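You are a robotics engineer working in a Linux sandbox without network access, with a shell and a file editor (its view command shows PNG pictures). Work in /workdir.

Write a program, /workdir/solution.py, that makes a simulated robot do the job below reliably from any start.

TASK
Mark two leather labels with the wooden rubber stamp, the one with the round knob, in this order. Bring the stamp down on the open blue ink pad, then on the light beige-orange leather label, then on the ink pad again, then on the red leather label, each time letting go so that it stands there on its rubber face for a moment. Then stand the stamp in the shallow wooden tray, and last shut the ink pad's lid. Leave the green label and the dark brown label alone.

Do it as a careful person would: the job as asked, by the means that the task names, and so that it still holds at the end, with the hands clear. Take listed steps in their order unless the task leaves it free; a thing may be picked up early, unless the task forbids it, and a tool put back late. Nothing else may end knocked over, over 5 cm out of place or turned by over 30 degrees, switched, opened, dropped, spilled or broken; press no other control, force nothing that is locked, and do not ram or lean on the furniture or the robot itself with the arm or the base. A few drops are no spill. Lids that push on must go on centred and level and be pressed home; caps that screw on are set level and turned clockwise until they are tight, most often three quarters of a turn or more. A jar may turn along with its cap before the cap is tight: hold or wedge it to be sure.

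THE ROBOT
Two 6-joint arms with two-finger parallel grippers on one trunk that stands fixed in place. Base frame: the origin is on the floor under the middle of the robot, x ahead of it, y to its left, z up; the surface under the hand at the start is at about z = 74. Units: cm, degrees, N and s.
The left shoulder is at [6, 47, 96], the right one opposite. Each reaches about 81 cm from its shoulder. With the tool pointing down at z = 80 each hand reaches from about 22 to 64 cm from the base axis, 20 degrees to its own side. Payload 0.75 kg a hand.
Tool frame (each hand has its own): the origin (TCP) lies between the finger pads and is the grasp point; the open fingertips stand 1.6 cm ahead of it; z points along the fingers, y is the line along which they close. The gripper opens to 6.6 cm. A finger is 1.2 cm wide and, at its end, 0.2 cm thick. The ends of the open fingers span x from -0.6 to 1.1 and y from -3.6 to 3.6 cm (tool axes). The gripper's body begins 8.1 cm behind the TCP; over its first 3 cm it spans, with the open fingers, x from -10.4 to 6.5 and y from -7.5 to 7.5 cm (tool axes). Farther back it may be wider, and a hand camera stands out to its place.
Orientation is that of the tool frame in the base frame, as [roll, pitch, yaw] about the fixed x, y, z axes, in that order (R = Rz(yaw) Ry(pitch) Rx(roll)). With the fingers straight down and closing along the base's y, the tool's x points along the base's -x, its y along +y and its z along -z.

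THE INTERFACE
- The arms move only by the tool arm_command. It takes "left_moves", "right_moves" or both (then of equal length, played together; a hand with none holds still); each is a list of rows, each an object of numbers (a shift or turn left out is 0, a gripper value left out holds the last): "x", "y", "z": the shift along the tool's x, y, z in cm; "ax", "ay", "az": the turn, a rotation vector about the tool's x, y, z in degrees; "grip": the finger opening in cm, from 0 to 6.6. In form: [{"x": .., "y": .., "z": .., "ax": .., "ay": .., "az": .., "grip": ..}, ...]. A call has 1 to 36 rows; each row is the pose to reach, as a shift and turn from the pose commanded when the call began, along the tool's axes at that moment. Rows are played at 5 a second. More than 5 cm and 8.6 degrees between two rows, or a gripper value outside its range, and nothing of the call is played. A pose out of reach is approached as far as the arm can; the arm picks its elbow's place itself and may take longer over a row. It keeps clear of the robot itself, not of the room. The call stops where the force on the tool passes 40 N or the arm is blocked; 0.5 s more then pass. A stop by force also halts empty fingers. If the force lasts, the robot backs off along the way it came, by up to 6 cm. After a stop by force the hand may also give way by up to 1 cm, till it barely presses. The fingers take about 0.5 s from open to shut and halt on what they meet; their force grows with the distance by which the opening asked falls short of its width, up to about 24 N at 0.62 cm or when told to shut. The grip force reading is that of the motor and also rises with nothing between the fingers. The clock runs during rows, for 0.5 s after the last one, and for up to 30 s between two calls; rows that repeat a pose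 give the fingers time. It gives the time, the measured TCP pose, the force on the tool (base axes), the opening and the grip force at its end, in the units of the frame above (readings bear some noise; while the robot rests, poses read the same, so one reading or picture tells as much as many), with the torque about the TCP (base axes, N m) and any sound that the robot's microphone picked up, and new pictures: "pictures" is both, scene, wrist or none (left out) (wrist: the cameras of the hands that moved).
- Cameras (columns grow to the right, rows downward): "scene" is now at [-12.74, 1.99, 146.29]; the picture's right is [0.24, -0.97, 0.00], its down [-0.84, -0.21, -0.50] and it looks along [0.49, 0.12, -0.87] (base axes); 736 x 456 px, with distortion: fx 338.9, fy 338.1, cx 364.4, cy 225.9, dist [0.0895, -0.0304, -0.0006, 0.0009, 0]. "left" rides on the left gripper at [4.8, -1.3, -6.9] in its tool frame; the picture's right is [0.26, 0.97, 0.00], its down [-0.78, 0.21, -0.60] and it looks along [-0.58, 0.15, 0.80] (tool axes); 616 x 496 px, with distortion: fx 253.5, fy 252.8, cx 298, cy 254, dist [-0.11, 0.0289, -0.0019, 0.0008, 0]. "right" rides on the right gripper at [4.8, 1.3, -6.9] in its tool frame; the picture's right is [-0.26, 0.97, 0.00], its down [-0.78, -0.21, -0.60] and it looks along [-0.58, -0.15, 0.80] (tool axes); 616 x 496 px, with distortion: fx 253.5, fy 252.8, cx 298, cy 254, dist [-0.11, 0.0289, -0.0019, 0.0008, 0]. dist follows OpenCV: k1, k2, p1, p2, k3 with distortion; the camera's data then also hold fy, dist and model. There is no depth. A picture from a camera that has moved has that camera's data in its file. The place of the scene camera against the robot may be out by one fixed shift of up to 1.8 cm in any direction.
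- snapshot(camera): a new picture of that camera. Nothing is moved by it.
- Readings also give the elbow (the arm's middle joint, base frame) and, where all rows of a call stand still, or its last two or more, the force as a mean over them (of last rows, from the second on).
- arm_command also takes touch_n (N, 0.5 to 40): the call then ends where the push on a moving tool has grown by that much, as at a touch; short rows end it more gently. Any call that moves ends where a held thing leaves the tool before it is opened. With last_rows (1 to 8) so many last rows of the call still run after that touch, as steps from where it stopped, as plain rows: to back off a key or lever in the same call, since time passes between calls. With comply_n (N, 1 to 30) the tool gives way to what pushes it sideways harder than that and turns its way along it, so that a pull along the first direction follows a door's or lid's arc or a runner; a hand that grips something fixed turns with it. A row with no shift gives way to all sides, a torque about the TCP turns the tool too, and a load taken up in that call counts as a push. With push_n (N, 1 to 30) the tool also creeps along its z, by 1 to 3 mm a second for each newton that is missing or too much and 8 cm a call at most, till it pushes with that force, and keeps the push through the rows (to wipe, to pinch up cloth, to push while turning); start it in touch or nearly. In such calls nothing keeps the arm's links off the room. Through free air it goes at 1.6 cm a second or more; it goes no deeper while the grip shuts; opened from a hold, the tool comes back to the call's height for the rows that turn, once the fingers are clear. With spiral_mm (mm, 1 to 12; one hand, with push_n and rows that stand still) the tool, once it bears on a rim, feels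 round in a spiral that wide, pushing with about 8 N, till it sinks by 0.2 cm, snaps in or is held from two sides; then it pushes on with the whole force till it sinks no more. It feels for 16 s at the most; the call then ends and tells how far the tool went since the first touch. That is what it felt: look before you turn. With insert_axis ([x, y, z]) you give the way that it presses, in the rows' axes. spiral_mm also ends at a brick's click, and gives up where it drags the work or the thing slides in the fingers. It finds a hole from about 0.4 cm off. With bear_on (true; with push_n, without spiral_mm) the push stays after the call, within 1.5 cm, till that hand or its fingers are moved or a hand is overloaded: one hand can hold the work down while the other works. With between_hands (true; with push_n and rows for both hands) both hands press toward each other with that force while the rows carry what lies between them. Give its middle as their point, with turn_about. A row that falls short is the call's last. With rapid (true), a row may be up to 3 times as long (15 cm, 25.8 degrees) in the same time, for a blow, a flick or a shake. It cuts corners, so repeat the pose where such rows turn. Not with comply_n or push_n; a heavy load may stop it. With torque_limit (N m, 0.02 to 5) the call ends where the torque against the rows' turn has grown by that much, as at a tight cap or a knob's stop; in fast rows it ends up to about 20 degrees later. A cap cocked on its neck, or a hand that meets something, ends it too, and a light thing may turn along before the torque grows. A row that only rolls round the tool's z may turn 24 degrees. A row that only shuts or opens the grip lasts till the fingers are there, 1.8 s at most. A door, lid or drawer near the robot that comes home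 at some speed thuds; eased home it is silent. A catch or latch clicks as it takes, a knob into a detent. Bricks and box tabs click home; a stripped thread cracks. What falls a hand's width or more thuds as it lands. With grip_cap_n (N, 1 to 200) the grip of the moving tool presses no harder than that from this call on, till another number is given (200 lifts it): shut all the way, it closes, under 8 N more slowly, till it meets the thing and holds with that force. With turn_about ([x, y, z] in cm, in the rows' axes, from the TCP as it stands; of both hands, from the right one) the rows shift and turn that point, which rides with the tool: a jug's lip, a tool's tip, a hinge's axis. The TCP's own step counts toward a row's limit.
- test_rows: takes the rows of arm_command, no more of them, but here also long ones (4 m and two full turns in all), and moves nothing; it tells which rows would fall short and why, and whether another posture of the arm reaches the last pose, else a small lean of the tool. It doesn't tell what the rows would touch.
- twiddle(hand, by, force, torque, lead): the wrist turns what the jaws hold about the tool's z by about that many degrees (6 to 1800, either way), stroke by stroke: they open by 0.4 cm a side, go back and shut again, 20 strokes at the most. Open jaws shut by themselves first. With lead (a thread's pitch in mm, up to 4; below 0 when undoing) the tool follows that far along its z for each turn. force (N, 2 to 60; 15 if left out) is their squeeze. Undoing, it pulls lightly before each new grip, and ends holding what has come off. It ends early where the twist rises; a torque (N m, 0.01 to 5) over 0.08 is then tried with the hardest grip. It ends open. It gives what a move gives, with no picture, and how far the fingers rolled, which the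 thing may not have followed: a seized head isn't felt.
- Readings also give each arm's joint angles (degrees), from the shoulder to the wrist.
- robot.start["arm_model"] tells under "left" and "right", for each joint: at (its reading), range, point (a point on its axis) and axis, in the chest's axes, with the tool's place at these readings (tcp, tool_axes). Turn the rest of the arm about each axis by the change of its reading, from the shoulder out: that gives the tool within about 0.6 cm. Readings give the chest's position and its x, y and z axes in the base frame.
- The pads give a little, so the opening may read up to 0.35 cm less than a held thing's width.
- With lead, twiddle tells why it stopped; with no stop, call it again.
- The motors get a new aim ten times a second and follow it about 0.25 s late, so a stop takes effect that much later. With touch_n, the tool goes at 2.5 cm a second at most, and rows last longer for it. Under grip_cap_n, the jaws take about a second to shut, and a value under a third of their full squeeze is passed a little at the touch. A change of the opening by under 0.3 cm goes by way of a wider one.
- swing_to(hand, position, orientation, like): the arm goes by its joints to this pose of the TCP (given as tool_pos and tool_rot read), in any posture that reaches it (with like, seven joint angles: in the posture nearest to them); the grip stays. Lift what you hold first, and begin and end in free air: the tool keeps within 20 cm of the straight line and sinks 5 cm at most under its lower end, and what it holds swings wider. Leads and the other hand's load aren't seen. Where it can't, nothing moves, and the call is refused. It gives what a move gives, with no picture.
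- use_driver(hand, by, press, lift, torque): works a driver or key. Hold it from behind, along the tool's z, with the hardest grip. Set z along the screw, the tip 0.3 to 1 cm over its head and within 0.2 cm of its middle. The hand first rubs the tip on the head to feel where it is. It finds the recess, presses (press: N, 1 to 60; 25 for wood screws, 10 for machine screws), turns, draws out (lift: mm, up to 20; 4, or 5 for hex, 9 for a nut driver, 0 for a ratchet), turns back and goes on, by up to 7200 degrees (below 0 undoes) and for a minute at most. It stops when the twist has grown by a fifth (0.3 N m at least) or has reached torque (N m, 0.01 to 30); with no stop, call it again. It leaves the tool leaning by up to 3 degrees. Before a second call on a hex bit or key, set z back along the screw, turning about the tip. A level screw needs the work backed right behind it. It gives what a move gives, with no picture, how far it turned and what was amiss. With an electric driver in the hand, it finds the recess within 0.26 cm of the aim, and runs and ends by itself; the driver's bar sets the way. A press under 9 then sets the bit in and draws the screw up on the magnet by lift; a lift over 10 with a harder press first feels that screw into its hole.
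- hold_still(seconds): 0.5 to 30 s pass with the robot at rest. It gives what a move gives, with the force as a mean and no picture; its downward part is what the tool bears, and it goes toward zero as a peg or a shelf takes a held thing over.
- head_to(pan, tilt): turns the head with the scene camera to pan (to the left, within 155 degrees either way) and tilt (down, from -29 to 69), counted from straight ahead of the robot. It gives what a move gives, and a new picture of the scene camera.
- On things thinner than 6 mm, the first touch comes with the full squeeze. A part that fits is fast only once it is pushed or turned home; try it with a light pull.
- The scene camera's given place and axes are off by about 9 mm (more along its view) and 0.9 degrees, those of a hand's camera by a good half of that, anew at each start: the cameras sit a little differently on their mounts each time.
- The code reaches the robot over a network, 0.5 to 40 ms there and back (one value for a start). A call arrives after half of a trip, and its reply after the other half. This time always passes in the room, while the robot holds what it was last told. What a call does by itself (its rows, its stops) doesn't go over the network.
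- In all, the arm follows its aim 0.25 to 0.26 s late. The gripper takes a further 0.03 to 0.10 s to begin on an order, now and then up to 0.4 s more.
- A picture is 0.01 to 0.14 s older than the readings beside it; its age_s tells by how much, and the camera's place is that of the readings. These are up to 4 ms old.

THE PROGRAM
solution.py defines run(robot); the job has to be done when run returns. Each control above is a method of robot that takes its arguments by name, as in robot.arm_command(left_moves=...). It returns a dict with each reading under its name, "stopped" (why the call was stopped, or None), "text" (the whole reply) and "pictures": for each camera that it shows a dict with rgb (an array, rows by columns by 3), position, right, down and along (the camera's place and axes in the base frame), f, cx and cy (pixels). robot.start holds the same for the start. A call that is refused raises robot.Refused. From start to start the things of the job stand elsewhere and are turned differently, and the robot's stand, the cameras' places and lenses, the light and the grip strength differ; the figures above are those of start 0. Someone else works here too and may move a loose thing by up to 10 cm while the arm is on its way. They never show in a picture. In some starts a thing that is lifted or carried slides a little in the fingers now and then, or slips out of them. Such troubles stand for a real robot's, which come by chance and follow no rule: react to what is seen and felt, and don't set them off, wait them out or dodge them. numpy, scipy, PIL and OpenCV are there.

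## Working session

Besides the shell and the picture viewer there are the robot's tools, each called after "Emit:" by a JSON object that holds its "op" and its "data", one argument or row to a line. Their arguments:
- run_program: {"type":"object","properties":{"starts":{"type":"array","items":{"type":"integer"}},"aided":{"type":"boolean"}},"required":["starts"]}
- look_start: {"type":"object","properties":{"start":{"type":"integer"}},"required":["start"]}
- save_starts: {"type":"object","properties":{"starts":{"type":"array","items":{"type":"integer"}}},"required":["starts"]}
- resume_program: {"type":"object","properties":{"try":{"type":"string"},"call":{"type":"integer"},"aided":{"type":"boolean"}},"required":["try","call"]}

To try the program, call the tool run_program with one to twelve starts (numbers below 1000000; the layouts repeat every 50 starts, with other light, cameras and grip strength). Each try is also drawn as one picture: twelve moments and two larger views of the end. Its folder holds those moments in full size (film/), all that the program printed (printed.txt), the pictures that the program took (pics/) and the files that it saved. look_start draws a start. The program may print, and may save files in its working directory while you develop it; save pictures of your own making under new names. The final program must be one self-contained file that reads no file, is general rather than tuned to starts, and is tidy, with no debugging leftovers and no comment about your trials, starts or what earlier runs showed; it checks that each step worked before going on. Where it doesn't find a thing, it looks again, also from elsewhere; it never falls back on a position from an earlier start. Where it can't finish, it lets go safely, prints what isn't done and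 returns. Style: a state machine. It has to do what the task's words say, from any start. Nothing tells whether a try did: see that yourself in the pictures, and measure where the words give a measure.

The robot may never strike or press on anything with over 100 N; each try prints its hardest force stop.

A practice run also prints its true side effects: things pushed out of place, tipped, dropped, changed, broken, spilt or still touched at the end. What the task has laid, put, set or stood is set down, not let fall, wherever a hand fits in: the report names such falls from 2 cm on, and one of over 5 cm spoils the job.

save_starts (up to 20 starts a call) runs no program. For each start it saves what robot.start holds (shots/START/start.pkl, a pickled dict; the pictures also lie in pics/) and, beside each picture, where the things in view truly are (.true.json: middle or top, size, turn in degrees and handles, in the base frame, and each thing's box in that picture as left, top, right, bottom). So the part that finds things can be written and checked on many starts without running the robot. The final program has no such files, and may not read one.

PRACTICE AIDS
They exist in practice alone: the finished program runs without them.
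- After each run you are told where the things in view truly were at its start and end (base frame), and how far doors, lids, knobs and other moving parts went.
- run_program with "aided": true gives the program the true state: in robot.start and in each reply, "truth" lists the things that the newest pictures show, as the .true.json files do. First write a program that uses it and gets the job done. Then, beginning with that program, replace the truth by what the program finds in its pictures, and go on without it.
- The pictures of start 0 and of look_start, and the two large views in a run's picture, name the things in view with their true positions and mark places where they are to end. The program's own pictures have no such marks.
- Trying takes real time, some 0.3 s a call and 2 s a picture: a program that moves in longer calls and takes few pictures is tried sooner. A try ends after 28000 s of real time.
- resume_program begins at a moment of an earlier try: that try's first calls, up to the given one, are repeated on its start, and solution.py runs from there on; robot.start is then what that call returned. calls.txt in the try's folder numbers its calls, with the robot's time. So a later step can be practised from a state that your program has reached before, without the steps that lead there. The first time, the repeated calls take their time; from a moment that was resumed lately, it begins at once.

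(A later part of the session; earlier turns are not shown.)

```bash
cd /workdir; python sm.py 24; awk '/^APPROACH step 4/,/^SHUT_LID/' runs/024_start5267/trace.txt | cut -c1-200
```

```text
5257 | p 0.8 y0, b 0.1 y0, p 0.0 y1, r 0.2 y0, t 0.2 y16  
5261 | p 0.7 y3, b 0.0 y0, p 0.2 y-0, r 0.0 y0, t 0.1 y6  
5262 | p 0.2 y-0, b 0.1 y1, p 0.1 y-0, r 0.2 y-0, t 1.0 y16 | HO 
5263 | p 0.2 y-0, b 0.4 y1, p 0.1 y-1, r 0.2 y0, t 0.2 y-39  
5264 | p 0.6 y-1, b 0.2 y0, p 0.3 y0, r 0.3 y-0, t 0.2 y1 | HO 
5265 | p 0.2 y1, b 0.0 y0, p 0.5 y-0, r 0.3 y0, t 0.7 y7  
5266 | p 0.1 y-0, b 0.6 y1, p 0.2 y0, r 0.2 y0, t 0.1 y89 | HO   104 right hand out of reach, approached as far as the arm can: row
5267 | p 0.2 y-0, b 0.2 y-0, p 0.2 y-0, r 0.3 y-0, t 0.1 y-55    140 right hand out of reach, approached as far as the arm can: row
5268 | p 0.4 y-5, b 0.2 y-0, p 0.5 y-0, r 0.1 y0, t 0.8 y12 | HO 
5269 | p 0.3 y5, b 0.0 y-0, p 0.2 y0, r 0.2 y0, t 0.4 y50  
5271 | p 0.3 y0, b 0.1 y-0, p 0.1 y-0, r 0.3 y-0, t 0.1 y4  
5272 | p 0.3 y-5, b 0.3 y0, p 0.1 y0, r 0.1 y-0, t 0.3 y-21   23:slide 0.6
APPROACH step 4 c129 t150.1 right q [41. 47. 62. -8. 64. 55.] w 5.05
    move c130 right n17 to [ 45.3 -16.5  85.1] miss [-0.05  0.01  0.26] 0.5 dq [ 0.2 -0.4  0.1  1.3 -0.  -1.6] F [3.8, 3.3, 6.5]
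  look 35 c131 right br9/98 be3/88 ro10/83 st8/97 be3/88 err [ 0.4  0.2 -0.1 -2.7  0.4 -2.2] knob [ 1.2  -0.05  6.  ] lean 0.1 z 74.34
GRASP step 4 c131 t155.1 right q [ 40.  33. 112.  15. -17. -11.] w 5.05
    move c132 right n7 to [ 48.4 -14.4  80.2] miss [-0.22 -0.16 -0.28] 0.5 dq [-0.1  0.1  0.4 -0.7 -0.1  0.3] F [-10.1, -6.5, 5.8]
    move c133 right n1 to [ 48.6 -14.3  80.8] miss [ 0.02 -0.06  0.36] 0.3 dq [-0.1 -0.5  0.3  0.  -0.1  0. ] F [-1.2, 1.6, -7.9]
    move c134 right n1 to [ 48.7 -14.3  80.3] miss [ 0.07 -0.06 -0.11] 0.2 dq [-0.1  0.2 -0.1  0.4  0.  -0.5] F [-11.4, -8.7, 5.0]
  look 36 c135 right ro10/92 st8/74 err [ 0.3  0.1 -0.  -2.6  0.3 -2.2] knob [ 0.05  0.14 -0.1 ] lean 0.2 z 74.32
    move c138 right n4 to [ 48.9 -14.6  83.8] miss [ 0.1  -0.09  0.02] 0.7 dq [ 0.1 -0.  -0.2  3.   0.1 -2.5] F [7.3, 5.4, -11.2]
  look 37 c139 right ro10/83 st6/86 err [ 0.4  0.1  0.  -2.7  0.3 -2.2] knob [-0.17 -0.07 -0.28] lean 0.8 z 77.99
CARRY step 4 c139 t162.4 right q [ 39.  39. 102.  22. -14. -18.] w 2.66
     !! 140 right hand out of reach, approached as far as the arm can: row 12 (row 12: the arm can't take that pose from this posture; short by 1.2 cm and 1.0 degrees)
    move c141 right n13 to [29.3 15.9 83.6] miss [ 0.19  0.2  -0.62] 0.8 dq [-0.1  1.2 -1.4  2.9  0.8 -3.5] F [-0.1, 5.6, 4.1]
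  look 38 c142 right tr4/90 br5/90 be10/100 ro10/81 tr3/100 st7/91 br5/89 err [ 0.4  0.1  0.  -2.7  0.5 -2.2] knob [-0.1  -0.05 -0.3 ] lean 1.5 z 77.70
SET_DOWN step 4 c142 t169.0 right q [ 70.  59.  63. -18.   9.  18.] w 2.66
    move c143 right n5 to [38.3 19.  83. ] miss [ 0.12  0.27 -0.33] 0.1 dq [ 0.   1.3 -2.   0.2  0.9 -0.1] F [-13.3, -28.8, 4.7]
    move c144 right n2 to [38.4 19.1 81.5] miss [ 0.15  0.32 -0.  ] 0.4 dq [-0.1  1.  -1.7  0.8  0.4 -0.6] F [4.0, 7.6, 3.3]
    move c145 right n1 to [38.5 19.  81.5] miss [ 0.34  0.22 -0.03] 0.7 dq [-0.   0.9 -1.6 -1.6  0.3  1.6] F [4.4, 7.0, -3.5]
    move c146 right n1 to [38.3 19.  81.2] miss [ 0.14  0.19 -0.28] 0.1 dq [-0.1  1.  -1.4  0.4  0.3 -0.5] F [12.1, 25.9, -5.2]
  look 39 c147 right br3/98 be9/100 ro10/75 S:tr6/38 st6/88 ro10/75 err [ 0.4  0.2 -0.  -2.7  0.6 -2.2] knob [-0.11 -0.01 -0.33] lean 0.2 z 75.35
    move c148 right n1 to [38.4 18.9 81.1] miss [ 0.21  0.1  -0.  ] 0.3 dq [-0.2  0.5 -0.9  1.   0.1 -1.3] F [12.8, 25.9, -5.8]
    move c149 right n1 to [38.3 18.6 80.5] miss [ 0.02 -0.11 -0.57] 0.3 dq [-0.1  0.5  0.   0.7 -0.2 -0.8] F [14.6, 30.9, -8.9]
    move c150 right n1 to [38.2 18.8 81.1] miss [-0.03  0.05 -0.01] 0.3 dq [ 0.1  0.1 -0.  -0.8 -0.2  0.5] F [1.2, -1.7, -7.9]
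    move c151 right n2 to [38.3 19.2 81.5] miss [0.08 0.49 1.01] 1.2 dq [ 0.1 -0.1 -1.2  0.1  0.1 -0. ] F [-12.7, -28.3, 5.7]
    move c152 right n2 to [38.3 18.9 80.4] miss [0.05 0.15 0.26] 0.5 dq [ 0.1  0.  -0.3 -0.7 -0.2  0.9] F [0.5, 0.2, 3.2]
    move c153 right n1 to [38.3 18.8 80.3] miss [0.1  0.17 0.46] 0.7 dq [-0.  -0.2 -0.3 -0.2 -0.2  0.6] F [6.0, 15.2, 3.1]
    move c154 right n1 to [38.3 18.9 80.3] miss [0.13 0.24 0.75] 0.8 dq [-0.  -0.3 -0.5  0.2  0.   0.2] F [7.1, 15.2, 4.4]
  look 40 c156 right br3/100 be9/100 ro10/78 st7/96 br3/100 ro10/78 err [ 0.4  0.2  0.  -2.7  0.6 -2.2] knob [-0.15 -0.06 -0.3 ] lean 0.3 z 75.05
  SETBACK the stamp stopped above its seat
RECOVER step 4 c156 t180.3 right q [65. 76. 35. -8. 16. 10.] w 2.66
    move c158 right n2 to [38.4 19.1 82.2] miss [-0.08 -0.04 -0.24] 0.5 dq [-0.   0.2 -0.2  0.8  0.5 -0.5] F [12.1, 29.7, -9.7]
  look 41 c159 right br4/100 be10/100 ro10/71 st7/94 br4/100 ro10/70 err [ 0.4  0.2  0.  -2.7  0.6 -2.2] knob [-0.16 -0.07 -0.29] lean 0.5 z 76.44
SURVEY step 4 c159 t183.1 right q [65. 74. 35. -7. 18.  9.] w 2.66
CARRY step 4 c159 t183.1 right q [65. 74. 35. -7. 18.  9.] w 2.66
    move c160 right n5 to [38.3 15.4 84.3] miss [ 0.17 -0.26  0.05] 0.9 dq [-0.  -0.4  0.8 -2.  -0.8  2.4] F [15.2, 21.6, -8.1]
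  look 42 c161 right br5/100 be8/100 ro10/72 S:tr5/51 st6/92 br5/100 ro10/72 err [ 0.4  0.2 -0.2 -2.6  0.8 -2.2] knob [-0.1  -0.06 -0.3 ] lean 0.2 z 78.50
  look 43 c162 right br5/100 be9/100 ro10/75 S:tr5/51 br5/100 ro10/75 err [ 0.4  0.2 -0.2 -2.6  0.8 -2.2]
  look 44 c163 scene pa9/97 tr8/93 gr10/100 br10/95 be10/100 ro8/58 ro8/58 err [ 0.1  0.3  0.4  0.1  0.  -1.2]
SET_DOWN step 4 c163 t185.2 right q [ 62.  64.  52.  17.  12. -20.] w 2.66
    move c164 right n3 to [38.5 19.  84.2] miss [0.31 0.25 0.87] 1.2 dq [ 0.  -0.2 -0.8 -1.5 -0.1  1.6] F [-15.4, -26.6, 4.6]
    move c165 right n3 to [38.3 18.6 81.4] miss [ 0.11 -0.16 -0.13] 0.8 dq [ 0.  -0.1  0.2 -1.9  0.1  2.3] F [3.9, 4.5, 3.9]
    move c166 right n1 to [38.3 18.9 81.7] miss [0.2  0.14 0.2 ] 0.8 dq [ 0.   0.2 -0.5 -1.2 -0.4  1.4] F [-15.8, -25.1, 3.8]
    move c167 right n1 to [38.2 18.7 81.2] miss [ 0.1  -0.09 -0.26] 0.6 dq [ 0.   0.2  0.  -1.3 -0.1  1.6] F [14.6, 25.4, -10.3]
  look 45 c168 right be9/100 ro10/72 S:tr2/100 st6/91 ro10/72 err [ 0.4  0.2 -0.2 -2.7  0.8 -2.2] knob [-0.09 -0.03 -0.28] lean 0.4 z 75.39
    move c169 right n1 to [38.1 18.6 81. ] miss [-0.06 -0.09 -0.06] 0.6 dq [-0.  -0.  -0.1 -0.   0.8 -0.2] F [-3.3, -8.9, 5.1]
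    move c170 right n2 to [38.2 18.9 80.8] miss [0.05 0.12 0.26] 0.6 dq [ 0.   0.1 -0.6 -0.6  0.5  1.2] F [-13.0, -24.0, 5.7]
    move c171 right n1 to [38.2 18.8 80.4] miss [0.09 0.06 0.18] 0.5 dq [ 0.   0.1 -0.5 -1.1  0.4  1.6] F [4.4, 6.0, 4.5]
    move c172 right n1 to [38.2 18.8 80.3] miss [0.11 0.15 0.41] 0.6 dq [ 0.  -0.1 -0.4 -1.   0.   1.4] F [10.0, 17.2, 3.6]
    move c173 right n1 to [38.2 18.8 80.3] miss [0.13 0.22 0.72] 0.6 dq [ 0.  -0.3 -0.6 -0.7  0.3  0.9] F [4.3, 8.0, 5.2]
  look 46 c175 right be10/99 ro10/68 st6/92 ro10/68 err [ 0.4  0.3 -0.3 -2.6  0.8 -2.2] knob [-0.13 -0.05 -0.33] lean 0.4 z 75.06
  SETBACK the stamp stopped above its seat
RECOVER step 4 c175 t195.6 right q [ 63.  75.  36.  10.  15. -11.] w 2.66
    move c177 right n2 to [38.4 19.1 82.4] miss [ 0.02  0.03 -0.07] 0.2 dq [-0.   0.2 -0.5 -0.2  0.4  0.2] F [14.4, 25.6, -9.9]
  look 47 c178 right be9/100 ro10/68 st6/91 ro10/68 err [ 0.4  0.3 -0.3 -2.6  0.8 -2.2] knob [-0.13 -0.05 -0.28] lean 0.3 z 76.58
SURVEY step 4 c178 t198.4 right q [ 63.  74.  36.   9.  17. -11.] w 2.66
CARRY step 4 c178 t198.4 right q [ 63.  74.  36.   9.  17. -11.] w 2.66
    move c179 right n6 to [29.  18.6 84.2] miss [-0.19 -0.14 -0.08] 0.2 dq [ 0.1 -0.3  0.7  0.1 -0.4  0. ] F [5.0, 24.7, -8.6]
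  look 48 c180 right tr3/97 br10/98 be10/99 ro10/81 S:tr5/49 st6/93 err [ 0.4  0.3 -0.3 -2.6  0.8 -2.2] knob [-0.06 -0.05 -0.33] lean 0.3 z 78.32
  look 49 c181 right br10/99 be10/100 ro10/75 S:tr5/49 ro10/75 err [ 0.4  0.3 -0.3 -2.6  0.8 -2.2]
  look 50 c182 scene pa4/0 tr4/64 re10/99 gr6/99 br10/95 be10/100 ro10/70 pa4/0 tr4/64 S:tr4/65 gr6/99 ro10/70 err [ 0.1  0.3  0.3  0.2  0.  -1.2]
    move c183 right n7 to [27.2 14.6 95.8] miss [-0.21 -0.28  0.1 ] 0.5 dq [-0.  -0.8  1.3  0.8 -0.9 -0.6] F [4.7, 20.0, -4.3]
  look 51 c184 right be10/100 ro10/76 S:tr2/96 ro10/76 err [ 0.4  0.4 -0.4 -2.5  0.7 -2.3]
    move c186 right n28 to [ 32.5 -45.6  97.7] miss [-0.46  0.39 -0.34] 1.5 dq [ 0.2 -1.5  2.1  1.  -1.8  0. ] F [12.7, 1.6, 0.5]
  look 52 c187 scene pa10/98 tr10/100 re10/99 gr10/100 br10/95 be10/100 ro10/70 ro10/70 err [ 0.2  0.2  0.3  0.2  0.  -1.2]
SET_DOWN step 4 c187 t211.5 right q [  2.  -5. 112.   1.  72. -48.] w 2.66
    move c189 right n31 to [38.4 18.9 83.3] miss [ 0.21  0.07 -0.04] 0.8 dq [-0.1  0.6 -1.5 -1.4  1.3  1.9] F [-13.1, -24.5, 4.5]
    move c190 right n2 to [38.5 19.1 82.4] miss [0.27 0.3  0.9 ] 0.8 dq [-0.  -0.1 -1.3 -1.3  0.7  1.6] F [2.8, 7.1, 4.4]
    move c191 right n1 to [38.3 19.  82. ] miss [0.13 0.23 0.53] 0.7 dq [ 0.  -0.  -0.7 -0.3  0.   0.7] F [4.4, 6.6, 4.7]
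    move c192 right n1 to [38.2 18.8 81.4] miss [-0.02 -0.02 -0.08] 0.2 dq [ 0.  -0.   0.2  0.1 -0.2  0.1] F [7.4, 11.6, -0.4]
  look 53 c193 right be9/100 ro10/70 S:tr1/100 st6/89 ro10/70 err [ 0.3  0.3 -0.3 -2.5  0.7 -2.3] knob [-0.09 -0.06 -0.31] lean 0.9 z 75.62
    move c194 right n1 to [38.2 18.7 81.1] miss [-0.   -0.11  0.01] 0.5 dq [-0.1 -0.2  0.2  0.1  0.3 -0.5] F [-15.4, -27.4, 5.6]
    move c195 right n2 to [38.2 18.9 80.8] miss [0.04 0.15 0.21] 0.5 dq [ 0.1  0.1 -0.4 -1.4 -0.   1.2] F [-13.8, -23.5, 6.4]
    move c196 right n1 to [38.2 18.9 80.4] miss [0.04 0.15 0.22] 0.6 dq [ 0.   0.  -0.3 -0.  -0.2 -0.3] F [3.7, 7.0, 3.3]
    move c197 right n1 to [38.2 18.9 80.3] miss [0.1  0.21 0.43] 0.8 dq [ 0.  -0.1 -0.3 -0.  -0.5 -0.1] F [6.7, 10.4, 4.3]
    move c198 right n1 to [38.2 18.9 80.3] miss [0.15 0.26 0.71] 0.9 dq [-0.  -0.2 -0.4  0.2 -0.2 -0.2] F [10.6, 14.7, 4.8]
  look 54 c200 right be9/100 ro10/72 st6/93 ro10/72 err [ 0.3  0.4 -0.4 -2.5  0.7 -2.3] knob [-0.09 -0.03 -0.35] lean 0.1 z 74.50
  on tray True [-0.11 -0.02  0.5 ] yaw -55 lean 0.1
LET_STAND step 4 c200 t226.6 right q [ 63.  76.  37.  10.  15. -13.] w 2.66
    move c203 right n7 to [36.6 15.  84.2] miss [-0.08 -0.27 -0.64] 0.2 dq [-0.   0.1  1.1  1.2 -1.1 -1.4] F [13.8, 19.0, -7.9]
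  look 55 c205 right tr4/100 be9/100 ro10/68 tr4/100 st9/94 ro10/68 err [ 0.3  0.4 -0.4 -2.5  0.7 -2.3] knob [0.44 0.12 5.47] lean 0.2 z 74.46
  on tray True [-0.12  0.    0.46] yaw -55 lean 0.2
SURVEY step 5 c205 t232.6 right q [ 63.  61.  57.  15.   9. -18.] w 5.08
SHUT_LID step 5 c205 t232.6 right q [ 63.  61.  57.  15.   9. -18.] w 5.08
```

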